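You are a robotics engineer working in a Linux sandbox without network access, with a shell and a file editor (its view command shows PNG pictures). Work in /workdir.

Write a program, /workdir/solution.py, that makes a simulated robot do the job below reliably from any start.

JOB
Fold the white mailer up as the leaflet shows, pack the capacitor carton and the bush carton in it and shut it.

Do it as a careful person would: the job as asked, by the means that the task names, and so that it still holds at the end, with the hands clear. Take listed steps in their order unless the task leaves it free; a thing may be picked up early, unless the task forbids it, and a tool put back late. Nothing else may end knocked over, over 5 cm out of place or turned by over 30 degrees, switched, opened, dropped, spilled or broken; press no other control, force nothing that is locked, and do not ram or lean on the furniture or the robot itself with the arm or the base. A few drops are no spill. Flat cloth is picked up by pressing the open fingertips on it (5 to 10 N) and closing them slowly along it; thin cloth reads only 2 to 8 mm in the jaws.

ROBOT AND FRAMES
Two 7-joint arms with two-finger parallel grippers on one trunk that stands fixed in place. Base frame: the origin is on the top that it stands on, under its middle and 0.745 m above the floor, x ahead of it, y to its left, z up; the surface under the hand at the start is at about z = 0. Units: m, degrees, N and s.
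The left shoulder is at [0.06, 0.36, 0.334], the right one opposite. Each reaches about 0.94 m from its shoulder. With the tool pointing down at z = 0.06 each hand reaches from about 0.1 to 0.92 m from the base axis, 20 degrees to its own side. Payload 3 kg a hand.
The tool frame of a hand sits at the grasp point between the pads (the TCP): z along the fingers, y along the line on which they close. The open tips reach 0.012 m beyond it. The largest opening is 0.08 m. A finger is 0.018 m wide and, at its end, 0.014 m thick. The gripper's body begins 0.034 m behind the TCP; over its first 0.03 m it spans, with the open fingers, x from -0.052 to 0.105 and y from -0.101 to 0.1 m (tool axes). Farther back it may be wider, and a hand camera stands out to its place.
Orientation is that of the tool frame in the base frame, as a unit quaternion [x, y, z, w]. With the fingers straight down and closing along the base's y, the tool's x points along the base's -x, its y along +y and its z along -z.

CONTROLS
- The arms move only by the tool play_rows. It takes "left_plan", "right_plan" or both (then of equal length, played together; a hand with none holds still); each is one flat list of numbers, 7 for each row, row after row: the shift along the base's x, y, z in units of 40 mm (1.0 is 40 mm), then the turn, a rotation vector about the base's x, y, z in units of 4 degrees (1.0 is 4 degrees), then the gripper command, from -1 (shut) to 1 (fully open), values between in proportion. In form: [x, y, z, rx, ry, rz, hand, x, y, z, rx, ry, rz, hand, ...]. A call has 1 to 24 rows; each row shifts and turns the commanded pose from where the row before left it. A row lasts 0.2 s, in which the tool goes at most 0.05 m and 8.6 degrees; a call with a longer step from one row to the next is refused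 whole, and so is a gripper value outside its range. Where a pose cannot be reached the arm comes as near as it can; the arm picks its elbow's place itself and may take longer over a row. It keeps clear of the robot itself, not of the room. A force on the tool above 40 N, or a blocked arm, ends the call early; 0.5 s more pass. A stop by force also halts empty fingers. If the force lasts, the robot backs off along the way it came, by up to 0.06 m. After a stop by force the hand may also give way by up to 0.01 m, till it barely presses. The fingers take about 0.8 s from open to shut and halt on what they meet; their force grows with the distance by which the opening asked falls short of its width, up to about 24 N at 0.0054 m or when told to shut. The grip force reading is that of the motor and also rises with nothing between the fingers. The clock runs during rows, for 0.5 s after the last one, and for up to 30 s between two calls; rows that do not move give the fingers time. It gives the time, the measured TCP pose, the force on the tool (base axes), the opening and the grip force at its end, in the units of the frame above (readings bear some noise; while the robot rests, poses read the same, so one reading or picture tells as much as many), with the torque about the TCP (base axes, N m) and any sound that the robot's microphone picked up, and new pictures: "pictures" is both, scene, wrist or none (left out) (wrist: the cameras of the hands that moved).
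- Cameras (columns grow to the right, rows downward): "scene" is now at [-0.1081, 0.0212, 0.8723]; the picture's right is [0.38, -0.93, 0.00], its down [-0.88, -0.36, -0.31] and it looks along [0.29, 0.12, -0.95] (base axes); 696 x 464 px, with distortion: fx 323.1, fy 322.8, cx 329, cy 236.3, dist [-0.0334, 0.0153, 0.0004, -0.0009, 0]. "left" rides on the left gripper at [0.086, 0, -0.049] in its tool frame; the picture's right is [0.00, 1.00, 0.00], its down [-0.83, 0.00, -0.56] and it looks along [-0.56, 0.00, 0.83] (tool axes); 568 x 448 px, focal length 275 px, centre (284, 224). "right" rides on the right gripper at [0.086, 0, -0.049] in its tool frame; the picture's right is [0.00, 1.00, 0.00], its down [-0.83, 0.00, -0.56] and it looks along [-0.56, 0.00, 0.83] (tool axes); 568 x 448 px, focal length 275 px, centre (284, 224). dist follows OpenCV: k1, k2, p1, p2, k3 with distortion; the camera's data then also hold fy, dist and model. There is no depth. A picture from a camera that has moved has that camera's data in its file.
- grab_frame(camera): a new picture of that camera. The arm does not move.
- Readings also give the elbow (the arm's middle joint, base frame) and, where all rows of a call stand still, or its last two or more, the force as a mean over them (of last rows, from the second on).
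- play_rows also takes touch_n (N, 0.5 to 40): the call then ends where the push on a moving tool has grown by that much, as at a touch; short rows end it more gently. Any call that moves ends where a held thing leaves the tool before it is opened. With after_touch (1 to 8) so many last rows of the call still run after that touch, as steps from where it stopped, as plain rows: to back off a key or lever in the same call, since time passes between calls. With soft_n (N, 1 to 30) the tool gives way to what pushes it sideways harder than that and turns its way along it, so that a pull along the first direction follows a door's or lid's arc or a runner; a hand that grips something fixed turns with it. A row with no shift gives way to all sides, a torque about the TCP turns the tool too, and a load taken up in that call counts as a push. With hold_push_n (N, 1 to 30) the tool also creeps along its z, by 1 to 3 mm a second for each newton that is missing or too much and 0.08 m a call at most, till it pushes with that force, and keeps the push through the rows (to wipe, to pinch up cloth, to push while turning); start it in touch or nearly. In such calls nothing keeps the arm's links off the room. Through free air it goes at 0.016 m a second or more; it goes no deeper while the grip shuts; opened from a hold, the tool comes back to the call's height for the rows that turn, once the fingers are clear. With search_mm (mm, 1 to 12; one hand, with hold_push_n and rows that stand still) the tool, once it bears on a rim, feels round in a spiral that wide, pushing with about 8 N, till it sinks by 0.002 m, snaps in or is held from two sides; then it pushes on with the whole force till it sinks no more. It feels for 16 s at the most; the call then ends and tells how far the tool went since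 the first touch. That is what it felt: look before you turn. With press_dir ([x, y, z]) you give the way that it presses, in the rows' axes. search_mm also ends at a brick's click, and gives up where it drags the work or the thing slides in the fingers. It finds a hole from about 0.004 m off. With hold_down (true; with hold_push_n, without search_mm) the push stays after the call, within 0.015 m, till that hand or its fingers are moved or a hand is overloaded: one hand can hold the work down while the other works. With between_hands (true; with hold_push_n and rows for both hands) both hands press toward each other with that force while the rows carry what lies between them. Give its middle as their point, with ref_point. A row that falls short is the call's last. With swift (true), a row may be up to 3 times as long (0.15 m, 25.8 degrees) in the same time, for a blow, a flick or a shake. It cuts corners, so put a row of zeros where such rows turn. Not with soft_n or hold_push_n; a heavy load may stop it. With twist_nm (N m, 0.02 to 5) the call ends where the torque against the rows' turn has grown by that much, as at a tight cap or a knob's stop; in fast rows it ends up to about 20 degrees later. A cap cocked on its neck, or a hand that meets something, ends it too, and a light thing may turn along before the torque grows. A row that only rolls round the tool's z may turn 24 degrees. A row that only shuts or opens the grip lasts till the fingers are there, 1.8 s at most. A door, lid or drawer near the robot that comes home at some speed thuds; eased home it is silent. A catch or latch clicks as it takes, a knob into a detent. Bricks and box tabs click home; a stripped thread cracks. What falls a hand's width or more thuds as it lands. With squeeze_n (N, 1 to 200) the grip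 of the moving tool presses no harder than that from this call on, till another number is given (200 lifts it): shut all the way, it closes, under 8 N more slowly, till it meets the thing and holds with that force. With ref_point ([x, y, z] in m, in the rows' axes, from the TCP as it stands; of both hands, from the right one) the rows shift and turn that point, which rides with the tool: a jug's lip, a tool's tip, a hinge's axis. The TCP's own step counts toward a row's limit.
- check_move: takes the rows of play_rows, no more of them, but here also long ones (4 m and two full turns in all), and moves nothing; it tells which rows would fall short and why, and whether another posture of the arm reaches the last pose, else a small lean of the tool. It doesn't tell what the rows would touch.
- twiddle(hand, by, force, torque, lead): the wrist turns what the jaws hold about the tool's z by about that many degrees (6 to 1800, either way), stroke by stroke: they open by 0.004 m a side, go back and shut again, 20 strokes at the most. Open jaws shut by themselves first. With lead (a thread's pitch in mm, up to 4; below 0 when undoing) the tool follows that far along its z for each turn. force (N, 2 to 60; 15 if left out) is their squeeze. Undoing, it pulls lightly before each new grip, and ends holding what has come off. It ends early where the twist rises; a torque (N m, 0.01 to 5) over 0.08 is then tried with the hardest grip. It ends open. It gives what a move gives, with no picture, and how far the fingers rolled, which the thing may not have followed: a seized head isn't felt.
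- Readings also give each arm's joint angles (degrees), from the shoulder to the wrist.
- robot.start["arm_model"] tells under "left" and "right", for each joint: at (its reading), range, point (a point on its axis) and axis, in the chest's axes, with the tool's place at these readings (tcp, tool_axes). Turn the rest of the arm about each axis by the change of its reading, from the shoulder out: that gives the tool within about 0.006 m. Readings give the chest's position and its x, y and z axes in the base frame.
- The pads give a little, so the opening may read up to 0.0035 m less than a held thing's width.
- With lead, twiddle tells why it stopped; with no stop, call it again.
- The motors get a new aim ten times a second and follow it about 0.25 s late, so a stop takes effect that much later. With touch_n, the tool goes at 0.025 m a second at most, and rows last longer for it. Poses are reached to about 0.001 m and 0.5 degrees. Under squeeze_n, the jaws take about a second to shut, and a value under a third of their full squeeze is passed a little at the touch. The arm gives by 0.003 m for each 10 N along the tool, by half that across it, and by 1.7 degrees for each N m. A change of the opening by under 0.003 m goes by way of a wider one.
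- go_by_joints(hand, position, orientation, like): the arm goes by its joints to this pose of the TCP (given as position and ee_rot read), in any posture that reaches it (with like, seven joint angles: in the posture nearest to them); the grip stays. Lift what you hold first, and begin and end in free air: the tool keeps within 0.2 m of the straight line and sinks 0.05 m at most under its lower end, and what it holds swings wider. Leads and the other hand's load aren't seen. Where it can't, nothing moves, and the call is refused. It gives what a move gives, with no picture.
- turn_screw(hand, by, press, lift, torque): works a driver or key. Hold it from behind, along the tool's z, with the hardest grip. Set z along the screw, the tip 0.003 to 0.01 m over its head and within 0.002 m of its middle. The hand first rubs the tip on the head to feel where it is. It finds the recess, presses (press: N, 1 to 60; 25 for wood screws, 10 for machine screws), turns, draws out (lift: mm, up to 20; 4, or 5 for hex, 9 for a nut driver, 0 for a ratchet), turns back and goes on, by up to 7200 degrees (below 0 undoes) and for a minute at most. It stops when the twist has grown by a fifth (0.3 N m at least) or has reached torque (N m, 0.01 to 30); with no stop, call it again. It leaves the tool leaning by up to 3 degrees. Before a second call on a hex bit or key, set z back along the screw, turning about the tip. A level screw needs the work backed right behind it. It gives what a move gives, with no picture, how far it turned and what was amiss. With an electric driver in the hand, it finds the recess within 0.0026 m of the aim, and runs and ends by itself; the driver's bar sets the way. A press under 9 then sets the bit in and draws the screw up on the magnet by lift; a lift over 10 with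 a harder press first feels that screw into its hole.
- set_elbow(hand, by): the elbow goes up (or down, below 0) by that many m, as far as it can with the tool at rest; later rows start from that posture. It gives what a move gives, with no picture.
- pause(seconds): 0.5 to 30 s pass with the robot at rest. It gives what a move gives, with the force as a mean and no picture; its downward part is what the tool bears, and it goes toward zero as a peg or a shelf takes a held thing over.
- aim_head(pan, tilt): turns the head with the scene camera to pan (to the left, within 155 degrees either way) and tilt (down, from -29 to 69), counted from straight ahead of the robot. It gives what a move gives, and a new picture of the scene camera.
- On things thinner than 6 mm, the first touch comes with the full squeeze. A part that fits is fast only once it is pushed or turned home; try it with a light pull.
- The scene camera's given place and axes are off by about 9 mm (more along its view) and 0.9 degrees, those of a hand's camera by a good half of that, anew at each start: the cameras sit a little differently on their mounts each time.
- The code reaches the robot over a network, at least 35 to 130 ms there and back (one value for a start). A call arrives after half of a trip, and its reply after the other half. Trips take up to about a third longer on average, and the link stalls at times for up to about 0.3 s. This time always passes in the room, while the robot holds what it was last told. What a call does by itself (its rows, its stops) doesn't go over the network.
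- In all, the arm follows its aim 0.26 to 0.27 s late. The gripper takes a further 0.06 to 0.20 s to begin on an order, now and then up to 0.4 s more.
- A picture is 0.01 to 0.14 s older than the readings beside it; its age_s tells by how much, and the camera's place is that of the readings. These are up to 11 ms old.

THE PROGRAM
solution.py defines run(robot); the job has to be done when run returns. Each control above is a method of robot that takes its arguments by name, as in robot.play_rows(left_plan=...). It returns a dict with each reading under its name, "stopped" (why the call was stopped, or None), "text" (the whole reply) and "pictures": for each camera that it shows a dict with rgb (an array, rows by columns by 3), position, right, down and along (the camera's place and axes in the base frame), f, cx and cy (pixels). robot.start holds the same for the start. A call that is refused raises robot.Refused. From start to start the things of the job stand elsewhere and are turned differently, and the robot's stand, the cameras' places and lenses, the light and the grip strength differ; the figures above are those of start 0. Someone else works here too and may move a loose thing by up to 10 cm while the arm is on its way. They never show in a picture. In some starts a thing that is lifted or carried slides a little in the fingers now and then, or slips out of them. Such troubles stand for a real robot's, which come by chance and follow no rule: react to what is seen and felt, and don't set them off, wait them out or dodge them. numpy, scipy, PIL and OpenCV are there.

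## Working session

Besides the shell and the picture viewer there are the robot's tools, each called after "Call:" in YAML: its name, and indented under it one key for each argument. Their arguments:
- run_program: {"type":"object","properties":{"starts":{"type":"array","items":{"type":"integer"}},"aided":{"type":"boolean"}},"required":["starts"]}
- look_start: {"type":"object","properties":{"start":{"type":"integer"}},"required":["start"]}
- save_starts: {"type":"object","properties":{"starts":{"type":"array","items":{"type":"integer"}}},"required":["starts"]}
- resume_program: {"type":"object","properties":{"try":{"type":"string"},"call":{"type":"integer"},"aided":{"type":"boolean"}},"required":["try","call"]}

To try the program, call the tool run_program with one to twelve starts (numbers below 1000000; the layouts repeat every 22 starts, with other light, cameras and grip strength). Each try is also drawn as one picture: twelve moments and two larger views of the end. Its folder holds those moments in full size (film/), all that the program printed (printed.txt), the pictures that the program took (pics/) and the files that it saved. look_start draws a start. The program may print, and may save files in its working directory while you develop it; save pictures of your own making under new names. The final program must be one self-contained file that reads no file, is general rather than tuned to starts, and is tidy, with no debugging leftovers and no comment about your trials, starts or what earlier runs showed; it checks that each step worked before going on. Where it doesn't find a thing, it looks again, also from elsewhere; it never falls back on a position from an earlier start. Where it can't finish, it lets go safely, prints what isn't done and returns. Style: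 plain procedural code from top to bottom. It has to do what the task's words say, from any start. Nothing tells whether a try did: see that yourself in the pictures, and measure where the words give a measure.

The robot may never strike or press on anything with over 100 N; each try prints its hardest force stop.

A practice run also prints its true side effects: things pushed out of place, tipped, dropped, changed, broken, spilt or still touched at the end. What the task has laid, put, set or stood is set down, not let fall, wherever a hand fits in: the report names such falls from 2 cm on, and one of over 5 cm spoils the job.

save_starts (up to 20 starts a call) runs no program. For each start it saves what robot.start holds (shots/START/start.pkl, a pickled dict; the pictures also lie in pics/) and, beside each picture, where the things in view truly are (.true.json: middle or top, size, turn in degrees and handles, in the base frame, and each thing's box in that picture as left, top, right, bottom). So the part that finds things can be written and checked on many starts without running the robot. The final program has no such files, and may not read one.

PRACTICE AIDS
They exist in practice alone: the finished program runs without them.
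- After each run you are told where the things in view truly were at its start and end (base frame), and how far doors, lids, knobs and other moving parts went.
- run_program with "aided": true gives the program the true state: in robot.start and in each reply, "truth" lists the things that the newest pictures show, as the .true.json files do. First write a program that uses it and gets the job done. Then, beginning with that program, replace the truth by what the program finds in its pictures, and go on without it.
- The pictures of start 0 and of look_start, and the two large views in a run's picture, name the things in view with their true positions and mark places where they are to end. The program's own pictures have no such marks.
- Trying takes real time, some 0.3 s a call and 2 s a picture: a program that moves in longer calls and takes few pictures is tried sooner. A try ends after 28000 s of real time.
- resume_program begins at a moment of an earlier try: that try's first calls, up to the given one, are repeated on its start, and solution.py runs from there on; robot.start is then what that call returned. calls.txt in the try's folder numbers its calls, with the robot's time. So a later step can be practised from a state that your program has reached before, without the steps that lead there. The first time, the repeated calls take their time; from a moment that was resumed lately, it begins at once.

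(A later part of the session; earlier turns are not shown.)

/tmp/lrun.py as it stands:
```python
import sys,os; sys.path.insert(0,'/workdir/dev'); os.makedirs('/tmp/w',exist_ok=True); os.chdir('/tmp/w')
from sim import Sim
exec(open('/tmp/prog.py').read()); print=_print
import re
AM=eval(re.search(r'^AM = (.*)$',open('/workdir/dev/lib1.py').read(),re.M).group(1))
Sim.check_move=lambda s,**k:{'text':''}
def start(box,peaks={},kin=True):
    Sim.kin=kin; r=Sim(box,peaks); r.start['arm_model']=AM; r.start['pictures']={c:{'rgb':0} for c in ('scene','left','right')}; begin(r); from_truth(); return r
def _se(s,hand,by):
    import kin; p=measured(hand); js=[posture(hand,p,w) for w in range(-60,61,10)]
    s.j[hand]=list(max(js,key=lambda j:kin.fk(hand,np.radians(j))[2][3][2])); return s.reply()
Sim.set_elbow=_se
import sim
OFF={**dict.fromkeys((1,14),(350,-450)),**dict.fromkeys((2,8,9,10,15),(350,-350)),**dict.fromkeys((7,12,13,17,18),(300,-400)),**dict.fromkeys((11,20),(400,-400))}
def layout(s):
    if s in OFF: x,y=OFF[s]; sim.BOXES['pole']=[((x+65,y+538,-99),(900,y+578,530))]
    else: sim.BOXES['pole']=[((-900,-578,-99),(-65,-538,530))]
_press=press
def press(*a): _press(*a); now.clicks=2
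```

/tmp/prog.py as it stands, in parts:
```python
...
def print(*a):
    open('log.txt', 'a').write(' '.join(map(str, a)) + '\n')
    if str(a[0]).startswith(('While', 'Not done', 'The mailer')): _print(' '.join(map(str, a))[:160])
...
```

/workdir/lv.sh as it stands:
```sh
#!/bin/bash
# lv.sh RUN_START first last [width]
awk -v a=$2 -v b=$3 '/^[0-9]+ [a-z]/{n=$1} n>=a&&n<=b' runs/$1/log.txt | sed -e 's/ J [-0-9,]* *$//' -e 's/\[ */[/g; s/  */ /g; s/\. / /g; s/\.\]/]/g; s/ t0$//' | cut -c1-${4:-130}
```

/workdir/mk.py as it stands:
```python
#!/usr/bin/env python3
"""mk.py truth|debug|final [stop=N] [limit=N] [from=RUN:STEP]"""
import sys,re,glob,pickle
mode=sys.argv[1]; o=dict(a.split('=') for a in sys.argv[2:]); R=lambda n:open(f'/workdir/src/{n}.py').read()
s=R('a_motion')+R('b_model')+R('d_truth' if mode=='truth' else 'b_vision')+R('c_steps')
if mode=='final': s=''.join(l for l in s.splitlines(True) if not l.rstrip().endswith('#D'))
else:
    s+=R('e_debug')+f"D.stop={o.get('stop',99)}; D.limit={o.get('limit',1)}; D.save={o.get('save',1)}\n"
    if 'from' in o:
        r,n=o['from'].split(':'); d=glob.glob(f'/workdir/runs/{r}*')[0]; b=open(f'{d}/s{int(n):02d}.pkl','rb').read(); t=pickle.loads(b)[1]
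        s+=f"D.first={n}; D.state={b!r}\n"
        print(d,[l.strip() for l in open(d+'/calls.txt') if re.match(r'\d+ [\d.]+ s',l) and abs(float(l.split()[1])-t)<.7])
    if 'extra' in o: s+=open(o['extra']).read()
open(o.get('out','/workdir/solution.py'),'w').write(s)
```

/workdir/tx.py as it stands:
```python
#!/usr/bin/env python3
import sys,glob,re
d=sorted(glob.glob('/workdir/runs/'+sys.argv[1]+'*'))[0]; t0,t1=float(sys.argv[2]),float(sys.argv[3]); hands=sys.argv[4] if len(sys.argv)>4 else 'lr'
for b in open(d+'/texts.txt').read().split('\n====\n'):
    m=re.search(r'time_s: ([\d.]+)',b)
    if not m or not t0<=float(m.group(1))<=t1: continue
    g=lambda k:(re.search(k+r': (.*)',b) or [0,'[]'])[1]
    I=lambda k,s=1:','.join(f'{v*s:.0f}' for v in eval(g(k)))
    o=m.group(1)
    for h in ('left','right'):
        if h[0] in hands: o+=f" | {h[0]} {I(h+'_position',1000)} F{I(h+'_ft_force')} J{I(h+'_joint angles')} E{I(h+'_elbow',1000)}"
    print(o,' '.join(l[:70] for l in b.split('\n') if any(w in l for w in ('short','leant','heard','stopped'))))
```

```bash
cd /workdir; cp -r src /tmp/src_130; cp solution.py /workdir/dev/solution_130_debug.py; for d in runs/130_*; do echo "== ${d#runs/130_} presses $(grep -c '  press [0-9-]' $d/log.txt) clicks $(grep -o 'click' $d/texts.txt | wc -l) thud $(grep -c thud $d/texts.txt)"; awk '/^[0-9]+ /{s=$1} /hop|!!|MOVED|While/ && !/click/{print s":"$0}' $d/log.txt | sed 's/hand out of reach, approached as far as the arm can/OOR/; s/; the commanded pose is now the measured one//; s/it found no way there; nothing moved//' | cut -c1-150; done
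```

```text
== start26 presses 12 clicks 4 thud 0
3:   MOVED mailer leaflet [0.519, -0.132, 0.133] [0.528, -0.136, 0.133]
10:   !! ['stopped in row 6 (left hand): the held thing left the tool']
== start28 presses 12 clicks 4 thud 0
1:   !! ["right OOR: row 3 (row 3: the arm would meet the robot's body; short by 0.004 m and 0.0 degrees)"]
1:While clearing the table: out of reach
1:   !! ["right OOR: row 2 (row 2: the arm would meet the robot's body; short by 0.006 m and 0.0 degrees)"]
11:   !! ['the right forearm leant on something, up to 7 N']
11:   !! ['the right forearm leant on something, up to 8 N']
== start29 presses 12 clicks 4 thud 0
== start33 presses 12 clicks 4 thud 0
== start34 presses 12 clicks 4 thud 0
14:While packing the capacitor carton: the capacitor carton is not seen where it was
== start36 presses 12 clicks 4 thud 0
14:   !! ['stopped (right hand): the held thing left the tool']
14:While packing the capacitor carton: stopped (right hand): the held thing left the tool
== start40 presses 12 clicks 4 thud 0
== start41 presses 12 clicks 4 thud 0
13:   !! ['stopped in row 6 (right hand): the held thing left the tool']
== start42 presses 12 clicks 4 thud 0
10:   !! ['stopped in row 6 (left hand): the held thing left the tool']
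== start44 presses 12 clicks 4 thud 0
14:While packing the capacitor carton: the capacitor carton is not seen where it was
== start49 presses 12 clicks 4 thud 0
3:   MOVED mailer leaflet [0.483, -0.14, 0.133] [0.491, -0.144, 0.133]
15:While packing the bush carton: the bush carton is not seen where it was
== start60 presses 12 clicks 4 thud 0
3:   !! ['stopped in row 4 (left hand): the force on the tool passed its limit at 40 N (the readings are from after the stop)']
```

View /workdir/runs/130_start44/film.png

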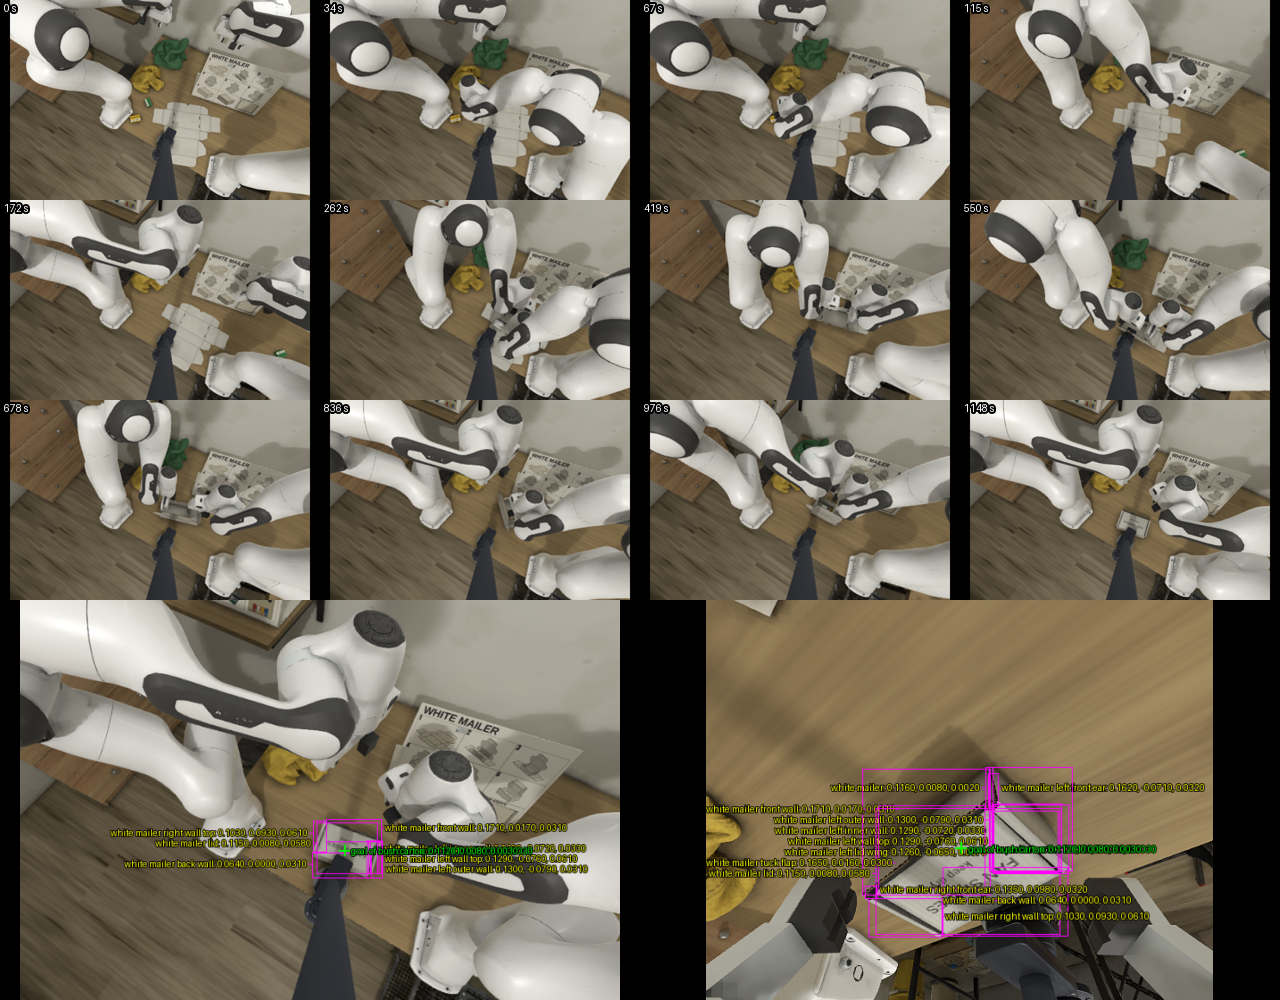

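```bash
cd /workdir && ./lv.sh 130_start60 3 4 130; T=$(grep "^3 " runs/130_start60/log.txt | awk '{print int($6)}'); ./tx.py 130_start60 $((T+5)) $((T+24)) l | cut -c1-110; for s in 34 44 49 36; do grep -B3 -A9 "^While" runs/130_start$s/log.txt | grep " v[0-9]* [cb]\|gripped" | cut -c1-70 | tr '\n' '|'; echo; done; ./lv.sh 130_start28 1 2 110 | grep -v "!!"; ./lv.sh 130_start28 11 12 130
```

```text
3 placing the blank t 117.0 box [185.1 -13.8 103.9]
 v17l m0.94/708 e[0.8 0 -0.1] p1
 slot (35, 1, 1) 10 10 [184.8 -14 103.9]
 v18l m0.76/281 e[-1.6 -0.8 -0.5] p1
 slot l -0,89,6 F 1,0,5 w31 @184,-15,104
 !! ['stopped in row 4 (left hand): the force on the tool passed its limit at 40 N (the readings are from after the stop); the com
 v19l m0.94/680 e[1.3 0.1 -0.2] p26
 slot (35, 1, 1) 9 9 [185.3 -85.9 103.8]
 v20l m0.92/461 e[-1.8 -0.8 -0.4] p1
 slot l -2,88,6 F 1,-0,7 w31 @186,-87,104
 v21l m0.92/614 e[0.6 0.9 -0 ] p1
4 measuring the right camera t 179.2 box [186.6 -112.1 -0 ]
 v25r m0.87/517 e[0.8 0.5 0.2] p1
 mount right [-0.1 -2.4 9.5 0.1 -0.1 0.3] [np.float64(0.87), np.float64(0.88), np.float64(0.86)]
 mount scene [0.5 -2.2 1 0.8 0.3 0.1] [np.float64(0.73)]
124.8 | l 106,-34,86 F0,-0,-0 J66,10,9,150,62,39,33 E107,233,628 
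126.3 | l 105,-34,22 F-0,-0,1 J65,23,11,145,69,34,23 E129,175,594 
128.1 | l 105,-34,16 F-2,0,3 J65,24,11,145,70,33,22 E131,170,590 
129.9 | l 105,-34,16 F-1,-0,4 J65,24,11,145,70,33,22 E131,170,590 
130.7 | l 106,-34,16 F-1,-0,2 J65,24,11,145,70,33,22 E131,170,590 
132.4 | l 106,-83,16 F0,-0,0 J66,28,10,137,65,34,29 E132,153,574 
133.7 | l 105,-105,16 F0,-0,0 J67,29,10,134,63,34,32 E135,144,570 stopped in row 4 (left hand): the force on t
135.3 | l 105,-105,16 F1,-0,2 J67,29,10,134,63,34,32 E135,144,570 
136.5 | l 105,-105,24 F0,0,-1 J67,28,10,135,62,35,32 E134,151,575 
137.7 | l 105,-104,90 F-0,2,-0 J67,17,10,139,57,40,40 E112,198,610 
138.9 | l 105,-105,90 F0,-0,-1 J67,17,10,139,57,40,40 E112,198,610 
140.3 | l 145,-100,104 F-1,1,0 J65,14,10,140,44,36,13 E114,214,619 
 v44 capa 0.00 h18 None e None| v45 capa 0.84 h18 [ 236. -745.  198.] e [ 0. -1. -1.]| v46 capa 0.57 h18 [ 242. -732.   32.] e [-8.  0. 12.]| v48 capa 0.00 h18 None e None| v48 capa 0.00 h40 None e None| v48 capa 0.00 h62 None e None| v49 capa 0.65 h18 [ 293. -692.  200.] e [-5. -2. -2.]| v50 capa 0.86 h18 [ 297. -692.  202.] e [-1. -2.  0.]|
 v49 capa 0.00 h18 None e None| v50 capa 0.75 h18 [ 202. -679.  222.] e [-1.  0.  1.]| v51 capa 0.72 h18 [ 179. -679.  220.] e [ 5. -2.  0.]| v53 capa 0.00 h18 None e None| v53 capa 0.00 h40 None e None| v53 capa 0.00 h62 None e None| v54 capa 0.66 h18 [ 153. -676.  220.] e [0. 0. 0.]|  gripped -140 0 s0 g64 r 409,-475,9 F 0,0,0 w40  @241,-54,-49 t0 J -7|
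 v54 bush 0.00 h17 None e None| v55 bush 0.89 h17 [ 285. -609.  312.] e [-1.  0. -1.]| v56 bush 0.92 h17 [ 262. -698.  312.] e [ 1.  1. -1.]| v58 bush 0.00 h17 None e None| v58 bush 0.00 h36 None e None| v58 bush 0.00 h55 None e None| v59 bush 0.90 h17 [ 260. -698.  312.] e [-1.  1. -1.]|  gripped -228 0 s0 g60 r 503,-402,9 F -0,0,0 w36  @241,-55,-50 t0 J -|
 v55 capa 0.83 h18 [ 323. -610.  290.] e [ 2. -1.  1.]|  gripped -72 0 s0 g64 r 477,-295,9 F -0,-0,0 w40  @239,-56,-50 t0 J -| v57 capa 0.00 h18 None e None| v57 capa 0.00 h40 None e None| v57 capa 0.00 h62 None e None| v58 capa 0.82 h18 [ 309. -517.  220.] e [ 0. -3.  0.]| v59 capa 0.89 h18 [ 311. -515.  220.] e [ 2. -1.  0.]|
1 clearing the table t 15.3 box [193.1 -127.7 55.7]
 v8 capa 0.83 h18 [126 216 12] e [-4 6 2]
 v9 capa 0.78 h18 [130 216 12] e [0 6 2]
While clearing the table: out of reach
 TROUBLE l 454,22,330 F -0,1,-1 w80 @195,-129,55
 TROUBLE r 247,249,18 F -0,0,-0 w80 @195,-129,55
1 clearing the table t 41.0 box [193.1 -127.7 55.7]
 v10 capa 0.84 h18 [126 215 12] e [-4 5 2]
 gripped -78 0 s0 g80 r 245,249,8 F 0,0,0 w61 @195,-129,55
 v11 capa 0.85 h18 [285 -611 312] e [4 3 0]
 v12 bush 0.93 h17 [14 180 156] e [-10 6 2]
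 gripped -114 0 s11 g79 r 142,318,8 F 0,0,0 w55 @195,-129,55
 v13 bush 0.88 h17 [206 -681 112] e [6 -1 1]
2 measuring the left camera t 126.3 box [193.1 -127.7 55.7]
 v17l m0.85/557 e[-4 -0.1 0.5] p2
 mount left [0.9 -6.8 6.6 -0.1 -0.3 -0 ] [np.float64(0.82), np.float64(0.88), np.float64(0.83)]
11 folding the right ears t 580.2 box [231 -45.6 -0.3]
 v41l m0.76/400 e[-0.9 -0.3 0.3] p2 t+=87/79
 held l 54,66,27 F -0,0,-0 w3 @198,33,16 t1
 v42r m0.85/407 e[1.7 -1.1 -0 ] p1 t+=87/79
 !! ['the right forearm leant on something, up to 7 N']
 front ear r 33,-109,23 F -1,0,-0 w80 fe-=157 @199,32,16
 !! ['the right forearm leant on something, up to 8 N']
 back ear 1 r -19,-71,30 F -1,-1,0 w37 fe-=80 be-=84 @197,33,16
 back ear 2 r -39,-103,31 F 1,-0,-0 w80 be-=154 w-=-2 @196,33,15
 v43r m0.81/380 e[1.7 -1.3 -0.1] p2 t+=87/79 fe-=82/80 be-=82/79
12 raising the right wall t 656.5 box [198.7 30.7 15.9]
 held l 54,67,25 F 1,-0,0 w3 B=84 lid=-1 be-=79 @197,33,16
 v44r m0.83/566 e[1.2 -1.1 0.1] p1 t+=87/79
 push r 13,-219,3 F -1,-7,2 w0 @197,35,16
 lifted r 14,-177,59 F -0,-2,0 w0 t-=12 i-=62 @197,34,16
 curl r 26,-154,50 F 1,2,-0 w3 o-=9 i-=67 @198,32,16
 pulled r 27,-86,107 F -1,-1,-3 w3 fe-=89 be-=89 o-=85 t-=-2 i-=14 @198,33,16 t1
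 v45r m0.85/561 e[1.1 -1.3 0.2] p2 t+=87/79 o-=43/43 i-=34/34
```

```bash
cd /workdir && sed -n 1,305p src/b_vision.py; sed -n '398,$p' src/b_vision.py
```

```text
def make_outline():
    """Points along the panels' edges, each with one farther along and one inside the panel."""
    slots = [[(x - 10.7, y - 2), (x + 10.7, y - 2), (x + 10.7, y + 2), (x - 10.7, y + 2)]
             for x in (-27.5, 27.5) for y in (-81, 81)]
    loops = [(i, panel.corners, 1) for i, panel in enumerate(PANELS.values())]
    rows = []
    for number, corners, inward in loops + [(0, np.array(slot), -1) for slot in slots]:
        inward *= np.sign(cv2.contourArea(np.float32(corners), True))
        for start, end in zip(corners, np.roll(corners, -1, 0)):
            length = np.linalg.norm(end - start)
            count = round(length / 7)
            inside = spin(90)[:2, :2] @ (end - start) * inward * 4.5 / length
            for share in (np.arange(count) + .5) / count:
                point = start + share * (end - start)
                hinges = [i for i, panel in enumerate(PANELS.values())
                          if i and number in (i, NAMES.index(panel.parent))
                          and abs((point - panel.hinge[:2]) @ panel.axis[1::-1]) < .1
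                          and all(cv2.pointPolygonTest(np.float32(part.corners), point, True) > -.1
                                  for part in (panel, PANELS[panel.parent]))]
                trio = [point, point + (end - start) / count, point + inside]
                rows.append((np.c_[trio, [1.5] * 3, [1] * 3], number, max(hinges, default=0)))
    points, panel, hinge = map(np.array, zip(*rows))
    return SimpleNamespace(points=points, panel=panel, hinge=hinge)


def carried_by(name):
    """The numbers of a panel and of all that hang on it."""
    return [NAMES.index(name)] + [number for child, panel in PANELS.items()
                                  if panel.parent == name for number in carried_by(child)]


NAMES = list(PANELS)
OUTLINE = make_outline()
SLABS = np.array([[[*panel.corners.min(0) + 1, .7], [*panel.corners.max(0) - 1, 2.3]]
                  for panel in PANELS.values()])


def rigid(turns, shifts):
    matrices = np.tile(np.eye(4), (len(turns), 1, 1))
    matrices[:, :3, :3], matrices[:, :3, 3] = rotation(turns), shifts
    return matrices


def panel_frames(folds):
    """For each set of fold angles, what takes each panel of the flat blank to its place."""
    frames = {None: np.eye(4)}
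    for angles, (name, panel) in zip(folds.T, PANELS.items()):
        turn = rigid(angles[:, None] * panel.axis, panel.hinge)
        turn[:, :3, 3] -= turn[:, :3, :3] @ panel.hinge
        frames[name] = frames[panel.parent] @ turn
    return np.stack([frames[name] for name in NAMES], 1)


# ---------------------------------------------------------------- pictures

MOUNT_DOUBTS = np.array([5, 5, 10, .7, .7, .7])     # a camera's shift and turn, in its own axes
POST = [[[-46, -46, 0], [46, 46, 40]], [[-28, -28, 0], [28, 28, 700]]]


def hand_blocks(hand, own):
    """Boxes round the parts of a hand, in its tool frame."""
    half = opening(hand) / 2
    blocks = [[[-33, -104, -100], [33, 104, -33]], [[-55, -45, -90], [-30, 45, -42]],
              [[-46, -46, -300], [46, 46, -95]]]
    for way in (1, -1):
        blocks += [[[-11, way * (half - 1), -8], [10, way * (half + 15), 13]],
                   [[-12, way * (half - 1), -36], [11, way * (half + 27), -14]]]
    return blocks if own else blocks + [[[30, -32, -105], [118, 32, -36]]]


def colour_gains(camera, rgb):
    """What takes out a camera's colour cast, judged by the robot's white arms or grey fingers."""
    scene = camera == 'scene'
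    pixels = cv2.blur(rgb, (5, 5))[0 if scene else -8:].reshape(-1, 3) + 1.
    pixels = pixels[pixels.max(1) <= max(245, np.percentile(pixels.max(1), 20))]
    white = np.median(pixels[pixels[:, 2] >= np.percentile(pixels[:, 2], 92 if scene else 50)], 0)
    return np.float32(([1.02, 1, .95] if scene else [1.05, 1, .89]) / white * white[1])


def take_view(camera):
    """Take a picture and tell pale card from wood in it."""
    reply = now.robot.grab_frame(camera=camera)
    debug_view(reply, camera)  #D
    picture = reply['pictures'][camera]
    pose = np.eye(4)
    pose[:3] = np.transpose([picture[key] for key in ('right', 'down', 'along', 'position')])
    pose[:3, 3] *= 1000
    rgb = cv2.GaussianBlur(picture['rgb'].astype(np.float32), (0, 0), .7)
    rgb = np.clip(rgb * now.gains[camera], 4 * rgb - 765, 255) + 1      # glare stays white
    red, blue = rgb[..., 0], rgb[..., 2]
    ratios = (blue / red)[red > 60]
    wood, white = [np.median(np.r_[ratios[abs(ratios - usual) < .16], usual]) for usual in (.55, .96)]
    pale = (blue / red - wood) / (white - wood)
    tone = np.maximum(pale * red / np.median(np.r_[red[abs(pale) < .2], 150]), -.05)
    blocks, tools = list(POST), [np.eye(4)] * len(POST)
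    for hand in SIDE:
        parts = hand_blocks(hand, hand == camera)
        turn = Rotation.from_quat(now.reading[hand + '_ee_rot']).as_rotvec(degrees=True)
        blocks += parts
        tools += [*rigid([turn] * len(parts), np.multiply(now.reading[hand + '_position'], 1000))]
    return SimpleNamespace(
        camera=camera, pose=pose, rgb=rgb, pale=pale, tone=np.float32(tone), slopes={},
        blocks=np.array(blocks), tools=np.array(tools), dist=picture.get('dist'),
        focal=np.array([picture['f'], picture.get('fy', picture['f'])]),
        centre=np.array([picture['cx'], picture['cy']]) - .5)


def to_camera(view, places, mounts=None):
    """What takes the frames of things at these places (x, y, turn) to the camera's frame."""
    mounts = now.mounts[view.camera][None] if mounts is None else mounts
    return (np.linalg.inv(view.pose @ rigid(mounts[:, 3:], mounts[:, :3]))
            @ rigid(places * [0, 0, 1], places * [1, 1, 0]))


def project(view, matrices, points):
    """The pixels of points (with a fourth coordinate of 1), for each of these matrices."""
    local = points.reshape(len(points), -1, 4) @ matrices[:, :3].transpose(0, 2, 1)
    flat = local[..., :2] / np.maximum(local[..., 2:], .01)
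    if view.dist is not None:
        square = np.minimum((flat ** 2).sum(-1, keepdims=True), 2)
        flat *= 1 + square * (view.dist[0] + square * view.dist[1])
    return (flat * view.focal + view.centre).reshape(len(local), *points.shape[1:-1], 2)


def sample(image, pixels):
    """An image's values at the nearest pixels, and 0 outside it."""
    columns, rows = np.moveaxis(np.rint(pixels).astype(int), -1, 0)
    padded = np.pad(image, [(1, 1), (1, 1), (0, 0)][:image.ndim])
    return padded[np.clip(rows + 1, 0, len(image) + 1), np.clip(columns + 1, 0, image.shape[1] + 1)]


def in_picture(view, pixels):
    return np.all((pixels > 4) & (pixels < np.subtract(view.tone.shape[::-1], 5)), axis=-1)


def first_hit(points, frames, blocks):
    """How far along the ray to each point (1: at the point) a block comes, in the camera's frame."""
    turns = np.float32(frames[..., :3, :3]).swapaxes(-1, -2)
    rays = turns @ np.float32(points[:, None, :, :3]).swapaxes(-1, -2) + 1e-9
    eye = -turns @ frames[..., :3, 3:]
    low, high = [np.float32(corner[..., None] - eye) / rays for corner in blocks.swapaxes(0, 1)]
    enter, leave = np.minimum(low, high).max(2), np.maximum(low, high).min(2)
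    return np.where((enter < leave) & (leave > 0), enter, np.inf).min(1)


def slopes(view, blur):
    """How the picture's tone steps at each pixel, compared with the tone there."""
    if blur not in view.slopes:
        tone = cv2.GaussianBlur(view.tone, (0, 0), blur)
        view.slopes[blur] = (np.dstack(np.gradient(tone)[::-1]) * np.float32(2 * np.hypot(blur, 1.2))
                             / (tone[..., None] + .2))
    return view.slopes[blur]


# ---------------------------------------------------------------- seeing the mailer

def visible_edges(view, box, folds, chosen=slice(None)):
    """The outline on the faces turned to the camera, flat and folded, and which of it stands out.

    An edge stands out where no card lies behind it, or where its dark cut face shows.
    """
    frames, matrix = panel_frames(folds), to_camera(view, box[None])[0]
    panel, hinge = OUTLINE.panel[chosen], OUTLINE.hinge[chosen]
    inside = (np.linalg.inv(matrix @ frames)[..., 2, 3] > 1.5)[:, panel]
    flat = OUTLINE.points[chosen] + np.where(inside, 1.5, -1.5)[..., None, None] * [0, 0, 1, 0]
    folded = flat @ frames[:, panel].swapaxes(-1, -2)
    points, outward = folded[:, :, 0] @ matrix.T, (folded[:, :, 0] - folded[:, :, 2]) @ matrix.T
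    bare = np.isinf(first_hit(points + .7 * outward, matrix @ frames, SLABS))
    cut_shows = (points * outward).sum(-1) < -np.linalg.norm(points, axis=-1)
    robot = to_camera(view, np.zeros((1, 3))) @ view.tools
    return flat, folded, (np.where(hinge, bare & ~inside & (folds[:, hinge] > 50), bare | cut_shows)
                          & (first_hit(points, matrix @ frames, SLABS) > 1)
                          & (first_hit(points, robot[None], view.blocks) > 1))


def edge_normals(pixels):
    """The outward normals of the outline's pieces in the picture, and their lengths."""
    normals = (pixels[..., 1, ::-1] - pixels[..., 0, ::-1]) * [1, -1]
    lengths = np.linalg.norm(normals, axis=-1, keepdims=True) + 1e-9
    depths = ((pixels[..., 0, :] - pixels[..., 2, :]) * normals).sum(-1, keepdims=True) / lengths
    return normals / lengths * np.sign(depths), np.minimum(lengths[..., 0], 8), abs(depths[..., 0])


def agreement(view, pixels, blur):
    """How well each piece of the outline lies on an edge of card (-1 to 1), and its length."""
    normals, lengths, depths = edge_normals(pixels)
    offsets = np.array([-1.5, 0, 1.5] if blur < 1 else [0])[:, None, None, None]
    steps = -(sample(slopes(view, blur), pixels[..., 0, :] + offsets * normals) * normals).sum(-1)
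    wood = np.clip(1 - 3 * sample(view.pale, pixels[..., 2, :] - blur * normals), 0, 1)
    return (np.clip(steps.max(0), -.2, 1) - .8 * wood * np.clip(depths + blur - 1.2, 0, 1),
            lengths * in_picture(view, pixels[..., 0, :]))


def grid(*axes):
    return np.stack(np.meshgrid(*axes), -1).reshape(-1, len(axes))


def fold_angles():
    return np.array([now.fold[name] for name in NAMES], float)


def best_places(view, places, folds, spacing, blur):
    """Narrow a grid of places down to a few at which the outline agrees best with the picture."""
    unobstructed = SimpleNamespace(**{**vars(view), 'blocks': 0 * view.blocks})
    _, folded, shown = visible_edges(unobstructed, now.box, folds[None])
    points = folded[shown][None, ::1 + shown.sum() // 110]
    steps = grid(*[[-1, 0, 1]] * 3) * spacing * [1, 1, .5]
    keep = 1 + len(places) // 200
    for steps, blur in ((np.zeros((1, 3)), blur), (steps / 3, blur / 2), (steps / 7, blur / 3)):
        places, scores = (places[:, None] + steps).reshape(-1, 3), []
        for part in np.array_split(places, len(places) // 1500 + 1):
            values, lengths = agreement(view, project(view, to_camera(view, part), points), blur)
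            scores += [*(values * (lengths > 0)).sum(1)]
        ranked, places = places[np.argsort(scores)[::-1]], places[:0]
        while len(ranked) and len(places) < keep:
            places = np.r_[places, ranked[:1]]
            ranked = ranked[np.abs(ranked - ranked[0]).max(1) > 1.1 * spacing]
    return list(places[:5])


def best_folds(view, box, folds, doubts):
    """Try the folds one by one; the less one is doubted, the more it takes to change it."""
    known, folds = fold_angles(), folds.copy()
    for number in np.flatnonzero(doubts > 3):
        chosen = np.isin(OUTLINE.panel, carried_by(NAMES[number]))
        step = 1.5 if chosen.sum() > 100 else 3
        angles = known[number] + step * np.arange(-3 * doubts[number] // step, 3 * doubts[number] // step + 1)
        angles = angles[(angles > -step) & (angles < 125)]
        tries = np.tile(folds, (len(angles), 1))
        tries[:, number] = angles
        _, folded, shown = visible_edges(view, box, tries, chosen)
        values, lengths = agreement(view, project(view, to_camera(view, box[None]), folded), .5)
        scores = ((values - .35) * lengths * shown).sum(1)
        folds = tries[np.argmax(scores - 5 * abs(angles - known[number]) / doubts[number])]
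    return folds


def edge_offsets(view, pixels, reach):
    """How far outward from each piece of the outline the picture has an edge, and how clearly."""
    normals, lengths, _ = edge_normals(pixels)
    offsets = np.arange(-reach - .5, reach + .6, .25)
    lines = np.float32(pixels[:, :1] + offsets[:, None] * normals[:, None])
    tones = cv2.remap(view.tone, lines, None, cv2.INTER_CUBIC)
    drops, offsets = tones[:, :-4] - tones[:, 4:], offsets[2:-2]
    best = np.argmax(drops * np.exp(-(offsets / reach) ** 2 / 8), axis=1)
    pick = np.arange(len(best)), best
    clarity = np.clip(3.5 * drops[pick] / (tones[:, 2:-2][pick] + .2) - .4, 0, 1)
    return offsets[best], normals, (clarity * (abs(offsets[best]) < reach) * lengths / 30
                                    * in_picture(view, pixels[:, 0]))


def refine(views, state, known, doubts, reaches):
    """Fit place, folds and camera mount (one vector) to the edges, minding what is known."""
    for reach in reaches:
        tries = state + np.vstack([np.zeros(len(state)), .01 * np.eye(len(state))])
        frames = panel_frames(tries[:, 3:-6]).swapaxes(-1, -2)
        rows, misses = [np.diag(1 / doubts)], [(known - state) / doubts]
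        for view in views:
            flat, _, shown = visible_edges(view, state[:3], state[None, 3:-6])
            if not shown.any():
                continue
            pixels = project(view, to_camera(view, tries[:, :3], tries[:, -6:]),
                             flat[shown] @ frames[:, OUTLINE.panel[shown[0]]])
            offsets, normals, weights = edge_offsets(view, pixels[0], reach)
            weights = np.sqrt(weights / (1 + (3 * offsets / reach) ** 2))
            rows.append(((pixels[1:, :, 0] - pixels[0, :, 0]) * normals).sum(-1).T * 100 * weights[:, None])
            misses.append(offsets * weights)
        state = state + np.linalg.lstsq(np.vstack(rows), np.hstack(misses), rcond=None)[0]
    return state


def match(view, state):
    """How well the picture bears out the outline: as evidence in pixels, and as a share."""
    _, folded, shown = visible_edges(view, state[:3], state[None, 3:-6])
    pixels = project(view, to_camera(view, state[None, :3], state[None, -6:]), folded)
    values, lengths = [part[shown] for part in agreement(view, pixels, .5)]
    return (values - .35) @ lengths, values @ lengths / (lengths.sum() + 60)


def fit_mailer(view, place, doubts, spread):
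    """The mailer's place and folds, sought from this place; `spread` is how far off it may be."""
    folds, mount = fold_angles(), now.mounts[view.camera]
    known = np.r_[now.box, folds, mount]
    spreads = np.r_[spread, spread, spread / 2, np.minimum(doubts, 10),
                    MOUNT_DOUBTS * (1e-3 if view.camera in now.calibrated else 1)]
    state = np.r_[place, best_folds(view, place, folds, doubts), mount]
    state = refine([view], state, known, spreads, (6, 4, 3))
    state[3:-6] = best_folds(view, state[:3], state[3:-6], doubts)
    state = refine([view], state, known, spreads, (3, 2, 2))
    evidence, share = match(view, state)
    return SimpleNamespace(state=state, evidence=evidence, share=share)


def fold_doubts(worked_on):
    """How far each fold may be from what is known of it."""
    def doubt(name, parent):
        if name in now.latched or name == 'floor' or 'top' in name:
            return 1
        if name in worked_on or now.retrying:
            return 28
        return 5 if max(now.fold[name], now.fold[parent]) > 4 else .5

    return np.array([doubt(name, panel.parent) for name, panel in PANELS.items()])


# ---------------------------------------------------------------- seeing the cartons

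def carton_probes(size, margin):
    """Points on and round a carton: place, the way that they face, and the part that they test."""
    half, up = np.array(size) / 2, np.array([0, 0, 1])
    probes = [((x, y, 2), up, int(-.9 < y < -.15 and size[2] == min(size))) for x, y in grid(
        np.linspace(-.93, .93, 8), [-.96, -.8, -.5, -.25, -.03, .15, .75, .92])]
    for normal in np.array([(1, 0, 0), (0, 1, 0), (-1, 0, 0), (0, -1, 0)]):
        for i, share in enumerate(np.linspace(-.9, .9, 9)):
            foot = normal + share * np.cross(up, normal)
            beside = foot + normal / half * (margin + 2.5 * (i % 3))
            probes += [(foot + (.3 + .6 * (i % 3)) * up, normal - .2 * up, 2),
                       (beside, normal, 3), (beside + 2 * up, -normal, 3)]
    points, normals, parts = map(np.array, zip(*probes))
    return np.c_[points * half, np.ones(len(points))], normals, parts


def carton_evidence(view, name):
    """How much each pixel speaks for the carton's top, its label, its sides and what is round it."""
    red, green, blue = np.moveaxis(view.rgb + 6, -1, 0)
    if name == 'bush carton':
        colour = np.clip((green / np.maximum(red, blue) - 1.07) * 10, 0, 1)
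    else:
        limit = np.interp(red, [215, 255], [.54, .85])       # bright light washes yellow out
        colour = np.clip((limit - blue / green) * 12, 0, 1) * (green > .68 * red) * (green < red)
    glare = np.clip((green - 225) / 20, 0, 1)
    return np.dstack([np.maximum(colour, .7 * glare), .6 * np.clip(1.5 * view.pale, 0, 1) * (1 - colour),
                      .4 * colour, -2 * np.maximum(colour, .15 * glare)]) / 2


def fit_carton(view, evidence, size):
    """The score and the place of the best match for a carton that lies with this size."""
    points, normals, parts = carton_probes(size, 1.7 * view.pose[2, 3] / view.focal[0])
    rows, columns = np.nonzero(evidence[..., 2] > .1)
    eye = np.linalg.inv(to_camera(view, np.zeros((1, 3)))[0])
    rays = np.c_[(np.c_[columns, rows] - view.centre) / view.focal, np.ones(len(rows))] @ eye[:3, :3].T
    rays = rays[rays[:, 2] < -.6 * np.linalg.norm(rays, axis=1)]
    spots = eye[:2, 3] + rays[:, :2] * (size[2] - 5 - eye[2, 3]) / rays[:, 2:]
    spots = spots[(np.linalg.norm(spots - SHOULDER['right'], axis=1) < 720) & (spots[:, 0] < 490)]
    places = np.unique(np.c_[np.round(spots / 20) * 20, np.zeros(len(spots))], axis=0)
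    score, near = 0, np.arange(-2, 3)
    for steps, keep in ((grid([-5, 5], [-5, 5], np.arange(0, 360, 30)), 20),
                        (grid(3 * near, 3 * near, 6 * near), 30),
                        (grid(near, near, 2 * near), 1)):
        if not len(places):
            return 0, None
        places = (places[:, None] + steps).reshape(-1, 3)
        matrices = to_camera(view, places)
        facing = np.linalg.inv(matrices)[:, :3, 3] @ normals.T > (points[:, :3] * normals).sum(1)
        pixels = project(view, matrices, points[None])
        scores = sum((sample(evidence[..., part], pixels[:, parts == part]) * facing[:, parts == part]).sum(1)
                     / (facing[:, parts == part].sum(1) + .1) for part in range(4))
        score, places = scores.max(), places[np.argsort(scores)[-keep:]]
    return score, places[0]


def spot_carton(name, *cameras):
    """Bring a carton's place up to date from the new picture that shows it best, if any does."""
    views = [take_view(camera) for camera in cameras]
    length, width, height = CARTONS[name]
    sizes = [(length, width, height), (length, height, width), (width, height, length)]
    for size in sizes if now.retrying else sizes[:1]:
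        score, place = max((fit_carton(view, carton_evidence(view, name), size) for view in views),
                           key=lambda fit: fit[0])
        debug_carton(name, views[0], size, score, place)  #D
        if score > .56:
            now.cartons[name] = SimpleNamespace(place=place, size=size)
            return True
        views = views[:1]   # without its label, a carton is only told from close by
    return False


def search_carton(name):
    """Look for a carton with all cameras, and then with the right hand from other places."""
    for lookout in (None, (290, -560), (120, -700), (340, -300), (150, 200)):
        if lookout:
            approach(np.array(lookout))
            glide('right', raised(now.aim['right'], 120))
        if spot_carton(name, 'right', 'scene', 'left'):
            return
    raise Trouble(f'the {name} is not to be seen')


def find_carton(name):
    """Look at a carton from close by."""
    for _ in range(TRIES):
        place = now.cartons[name].place
        approach(place)
        if not spot_carton(name, 'right'):
            search_carton(name)
        elif np.linalg.norm((now.cartons[name].place - place)[:2]) < 50:
            return
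    raise Trouble(f'the {name} cannot be seen from close by')
```

```bash
cd /workdir && for s in 28 29 44; do grep -h "held l 5[345],6[567],27\|front ear r\|back ear 1 r" runs/130_start$s/log.txt | sed 's/F .* J/J/' | head -3; done; python3 - <<'E'
import re
B=open('/workdir/runs/130_start28/texts.txt').read().split('====')
for i,b in enumerate(B):
    if 'leant' in b:
        for c in B[i-1:i+1]: print(*[re.search(k+r': (.*)',c).group(1) for k in ('time_s','right_position','right_joint angles','left_joint angles')])
E
grep -l leant runs/12[4-9]*/log.txt runs/130*/log.txt
```

```text
  held l 54,66,27 J 28,12,16,171,-22,-6,-8 
  front ear r 33,-109,23 J 41,15,14,163,9,-1,-150 
  back ear 1 r -19,-71,30 J -1,23,51,163,-12,6,-131 
  front ear r 33,-110,23 J 39,16,15,163,3,-1,-146 
  back ear 1 r -19,-70,30 J -0,23,51,163,-10,6,-132 
  front ear r 33,-110,22 J 38,16,16,163,5,-1,-148 
  back ear 1 r -19,-70,30 J -0,23,50,163,-12,6,-131 
616.7 [0.3102, -0.0817, 0.0427] [58.2, 14.6, -8.4, 160.7, 1.9, 1.3, -154.8] [28.0, 13.2, 16.0, 171.1, -22.4, -6.5, -8.2]
620.9 [0.2605, -0.066, 0.0355] [41.0, 15.3, 14.4, 163.0, 9.2, -1.0, -150.4] [28.2, 13.1, 15.8, 171.2, -22.2, -6.6, -8.2]
620.9 [0.2605, -0.066, 0.0355] [41.0, 15.3, 14.4, 163.0, 9.2, -1.0, -150.4] [28.2, 13.1, 15.8, 171.2, -22.2, -6.6, -8.2]
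622.7 [0.2654, -0.1342, 0.093] [51.0, -5.4, -3.8, 172.7, -1.1, 12.8, -147.6] [28.1, 13.2, 16.0, 171.1, -22.4, -6.5, -8.3]
runs/124_start12/log.txt
runs/124_start2/log.txt
runs/127_start25/log.txt
runs/127_start27/log.txt
runs/127_start43/log.txt
runs/127_start45/log.txt
runs/127_start7/log.txt
runs/128_start10/log.txt
runs/128_start17/log.txt
runs/128_start45/log.txt
runs/128_start9/log.txt
runs/130_start28/log.txt
```

```bash
cd /workdir && grep -h " p[0-9][0-9]" runs/12[78]*/log.txt runs/129*/log.txt runs/130*/log.txt | grep -v "v[12]s" | wc -l; for d in runs/12[789]_* runs/130_*; do awk -v d=${d#runs/} '/^[0-9]+ /{s=$1} / v[0-9]+[lr] .* p[0-9][0-9]/{ if (s>0) {match($0,/ p[0-9]+/); printf "%s:%s%s; ", d,s,substr($0,RSTART,RLENGTH)}}' $d/log.txt; done | cut -c1-1500; echo; ./mk.py final out=/tmp/final.py; awk 'length>100{print FNR": "$0}' /tmp/final.py; grep -n "for now\.\|, now.box in\|lambda" /tmp/final.py; ./mk.py truth out=/tmp/prog.py; python3 /tmp/k.py 11 12 | cut -c1-170
```

```text
86
127_start2:2 p14; 127_start2:6 p20; 127_start2:7 p10; 127_start25:2 p31; 127_start27:18 p22; 127_start30:6 p10; 127_start38:2 p14; 127_start38:21 p13; 127_start4:3 p37; 127_start4:3 p33; 127_start43:18 p14; 127_start6:18 p19; 128_start13:2 p10; 128_start13:21 p12; 128_start13:21 p12; 128_start15:18 p11; 128_start15:21 p12; 128_start15:21 p12; 128_start19:2 p14; 128_start25:2 p31; 128_start25:6 p11; 128_start25:18 p15; 128_start25:21 p12; 128_start25:21 p12; 128_start30:6 p10; 128_start30:18 p19; 128_start30:21 p12; 128_start30:21 p12; 128_start4:3 p32; 128_start4:3 p33; 128_start4:3 p32; 128_start45:18 p15; 128_start45:21 p12; 128_start45:21 p12; 128_start9:2 p12; 129_start0:2 p17; 129_start11:6 p11; 129_start14:2 p20; 129_start17:3 p25; 129_start19:2 p14; 129_start9:2 p13; 129_start9:3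 p46; 130_start26:6 p11; 130_start26:18 p16; 130_start26:21 p12; 130_start26:21 p12; 130_start28:18 p21; 130_start28:21 p13; 130_start28:21 p13; 130_start29:2 p21; 130_start29:18 p13; 130_start29:21 p12; 130_start29:21 p12; 130_start33:2 p15; 130_start33:18 p16; 130_start33:21 p12; 130_start33:21 p12; 130_start34:2 p26; 130_start34:18 p18; 130_start34:21 p13; 130_start34:21 p13; 130_start36:18 p16; 130_start36:21 p12; 130_start36:21 p12; 130_start40:18 p10; 130_start40:21 p12; 130_start40:21 p12; 130_start41:18 p23; 130_start41:21 p12; 130_start41:21 p12; 130_start42:2 p15; 130_start42:6 p11; 130_start42:18 p26; 130_start42:21 p14; 130_start42:21 p14; 130_start44:18 p19; 130_start44:21 p13; 130

489:     wood, white = [np.median(np.r_[ratios[abs(ratios - usual) < .16], usual]) for usual in (.55, .96)]
534:     """How far along the ray to each point (1: at the point) a block comes, in the camera's frame."""
547:         view.slopes[blur] = (np.dstack(np.gradient(tone)[::-1]) * np.float32(2 * np.hypot(blur, 1.2))
624:         angles = known[number] + step * np.arange(-3 * doubts[number] // step, 3 * doubts[number] // step + 1)
663:             rows.append(((pixels[1:, :, 0] - pixels[0, :, 0]) * normals).sum(-1).T * 100 * weights[:, None])
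810:     """How much each pixel speaks for the carton's top, its label, its sides and what is round it."""
818:     return np.dstack([np.maximum(colour, .7 * glare), .6 * np.clip(1.5 * view.pale, 0, 1) * (1 - colour),
827:     rays = np.c_[(np.c_[columns, rows] - view.centre) / view.focal, np.ones(len(rows))] @ eye[:3, :3].T
842:         scores = sum((sample(evidence[..., part], pixels[:, parts == part]) * facing[:, parts == part]).sum(1)
1105:         return at(52.5 + radius * cosd(angle), 50, radius * sind(angle), 0, angle / 9, 13, by=CORNER)
1447:         grip.cost = (8 * (quarter % 2) + abs(turn) / 30 + abs(lean) + 3 * abs(skew) + 50 * abs(share)
1602:         lid = np.interp(angle, [22, 36, 100], [-6, 3, 7])     # leaning back, it would tip the mailer
352:    for i, now.box in enumerate(np.linspace(now.box, goal, count + 1)[1:], 1):
723:    best = max(fits, key=lambda fit: fit.evidence + 25 * (fit is fits[0]))
752:               key=lambda fit: fit.evidence)
855:                           key=lambda fit: fit[0])
940:    hands = sorted(SIDE, key=lambda hand: -now.aim[hand][2])
997:        for now.box in way:
1205:    for now.box in np.linspace(now.box, SIDE_STATION[1], 4)[1:]:
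1451:    return sorted(grips, key=lambda grip: grip.cost)
1491:    spot = max(SPOTS, key=lambda spot: min(95, np.linalg.norm(spot - other)))
1520:    for name in sorted(names, key=lambda name: -now.cartons[name].place[0]):
1752:        for now.retrying in range(TRIES):
   slot (35, 1, 1) 3 3 [ 192. -112.    0.]
   slot (35, 1, 1) 3 3 [ 192. -112.    0.]
11 folding the right ears
   hold 38 glide(hand, grip(50, 130) + np.r_[spin | Ldev=-18 [4, 14, 46, 155, -14, 14]
   hold 43 carry(station, hand) | Lpole=14 [28, 13, 16, 171, -23, -6]
```

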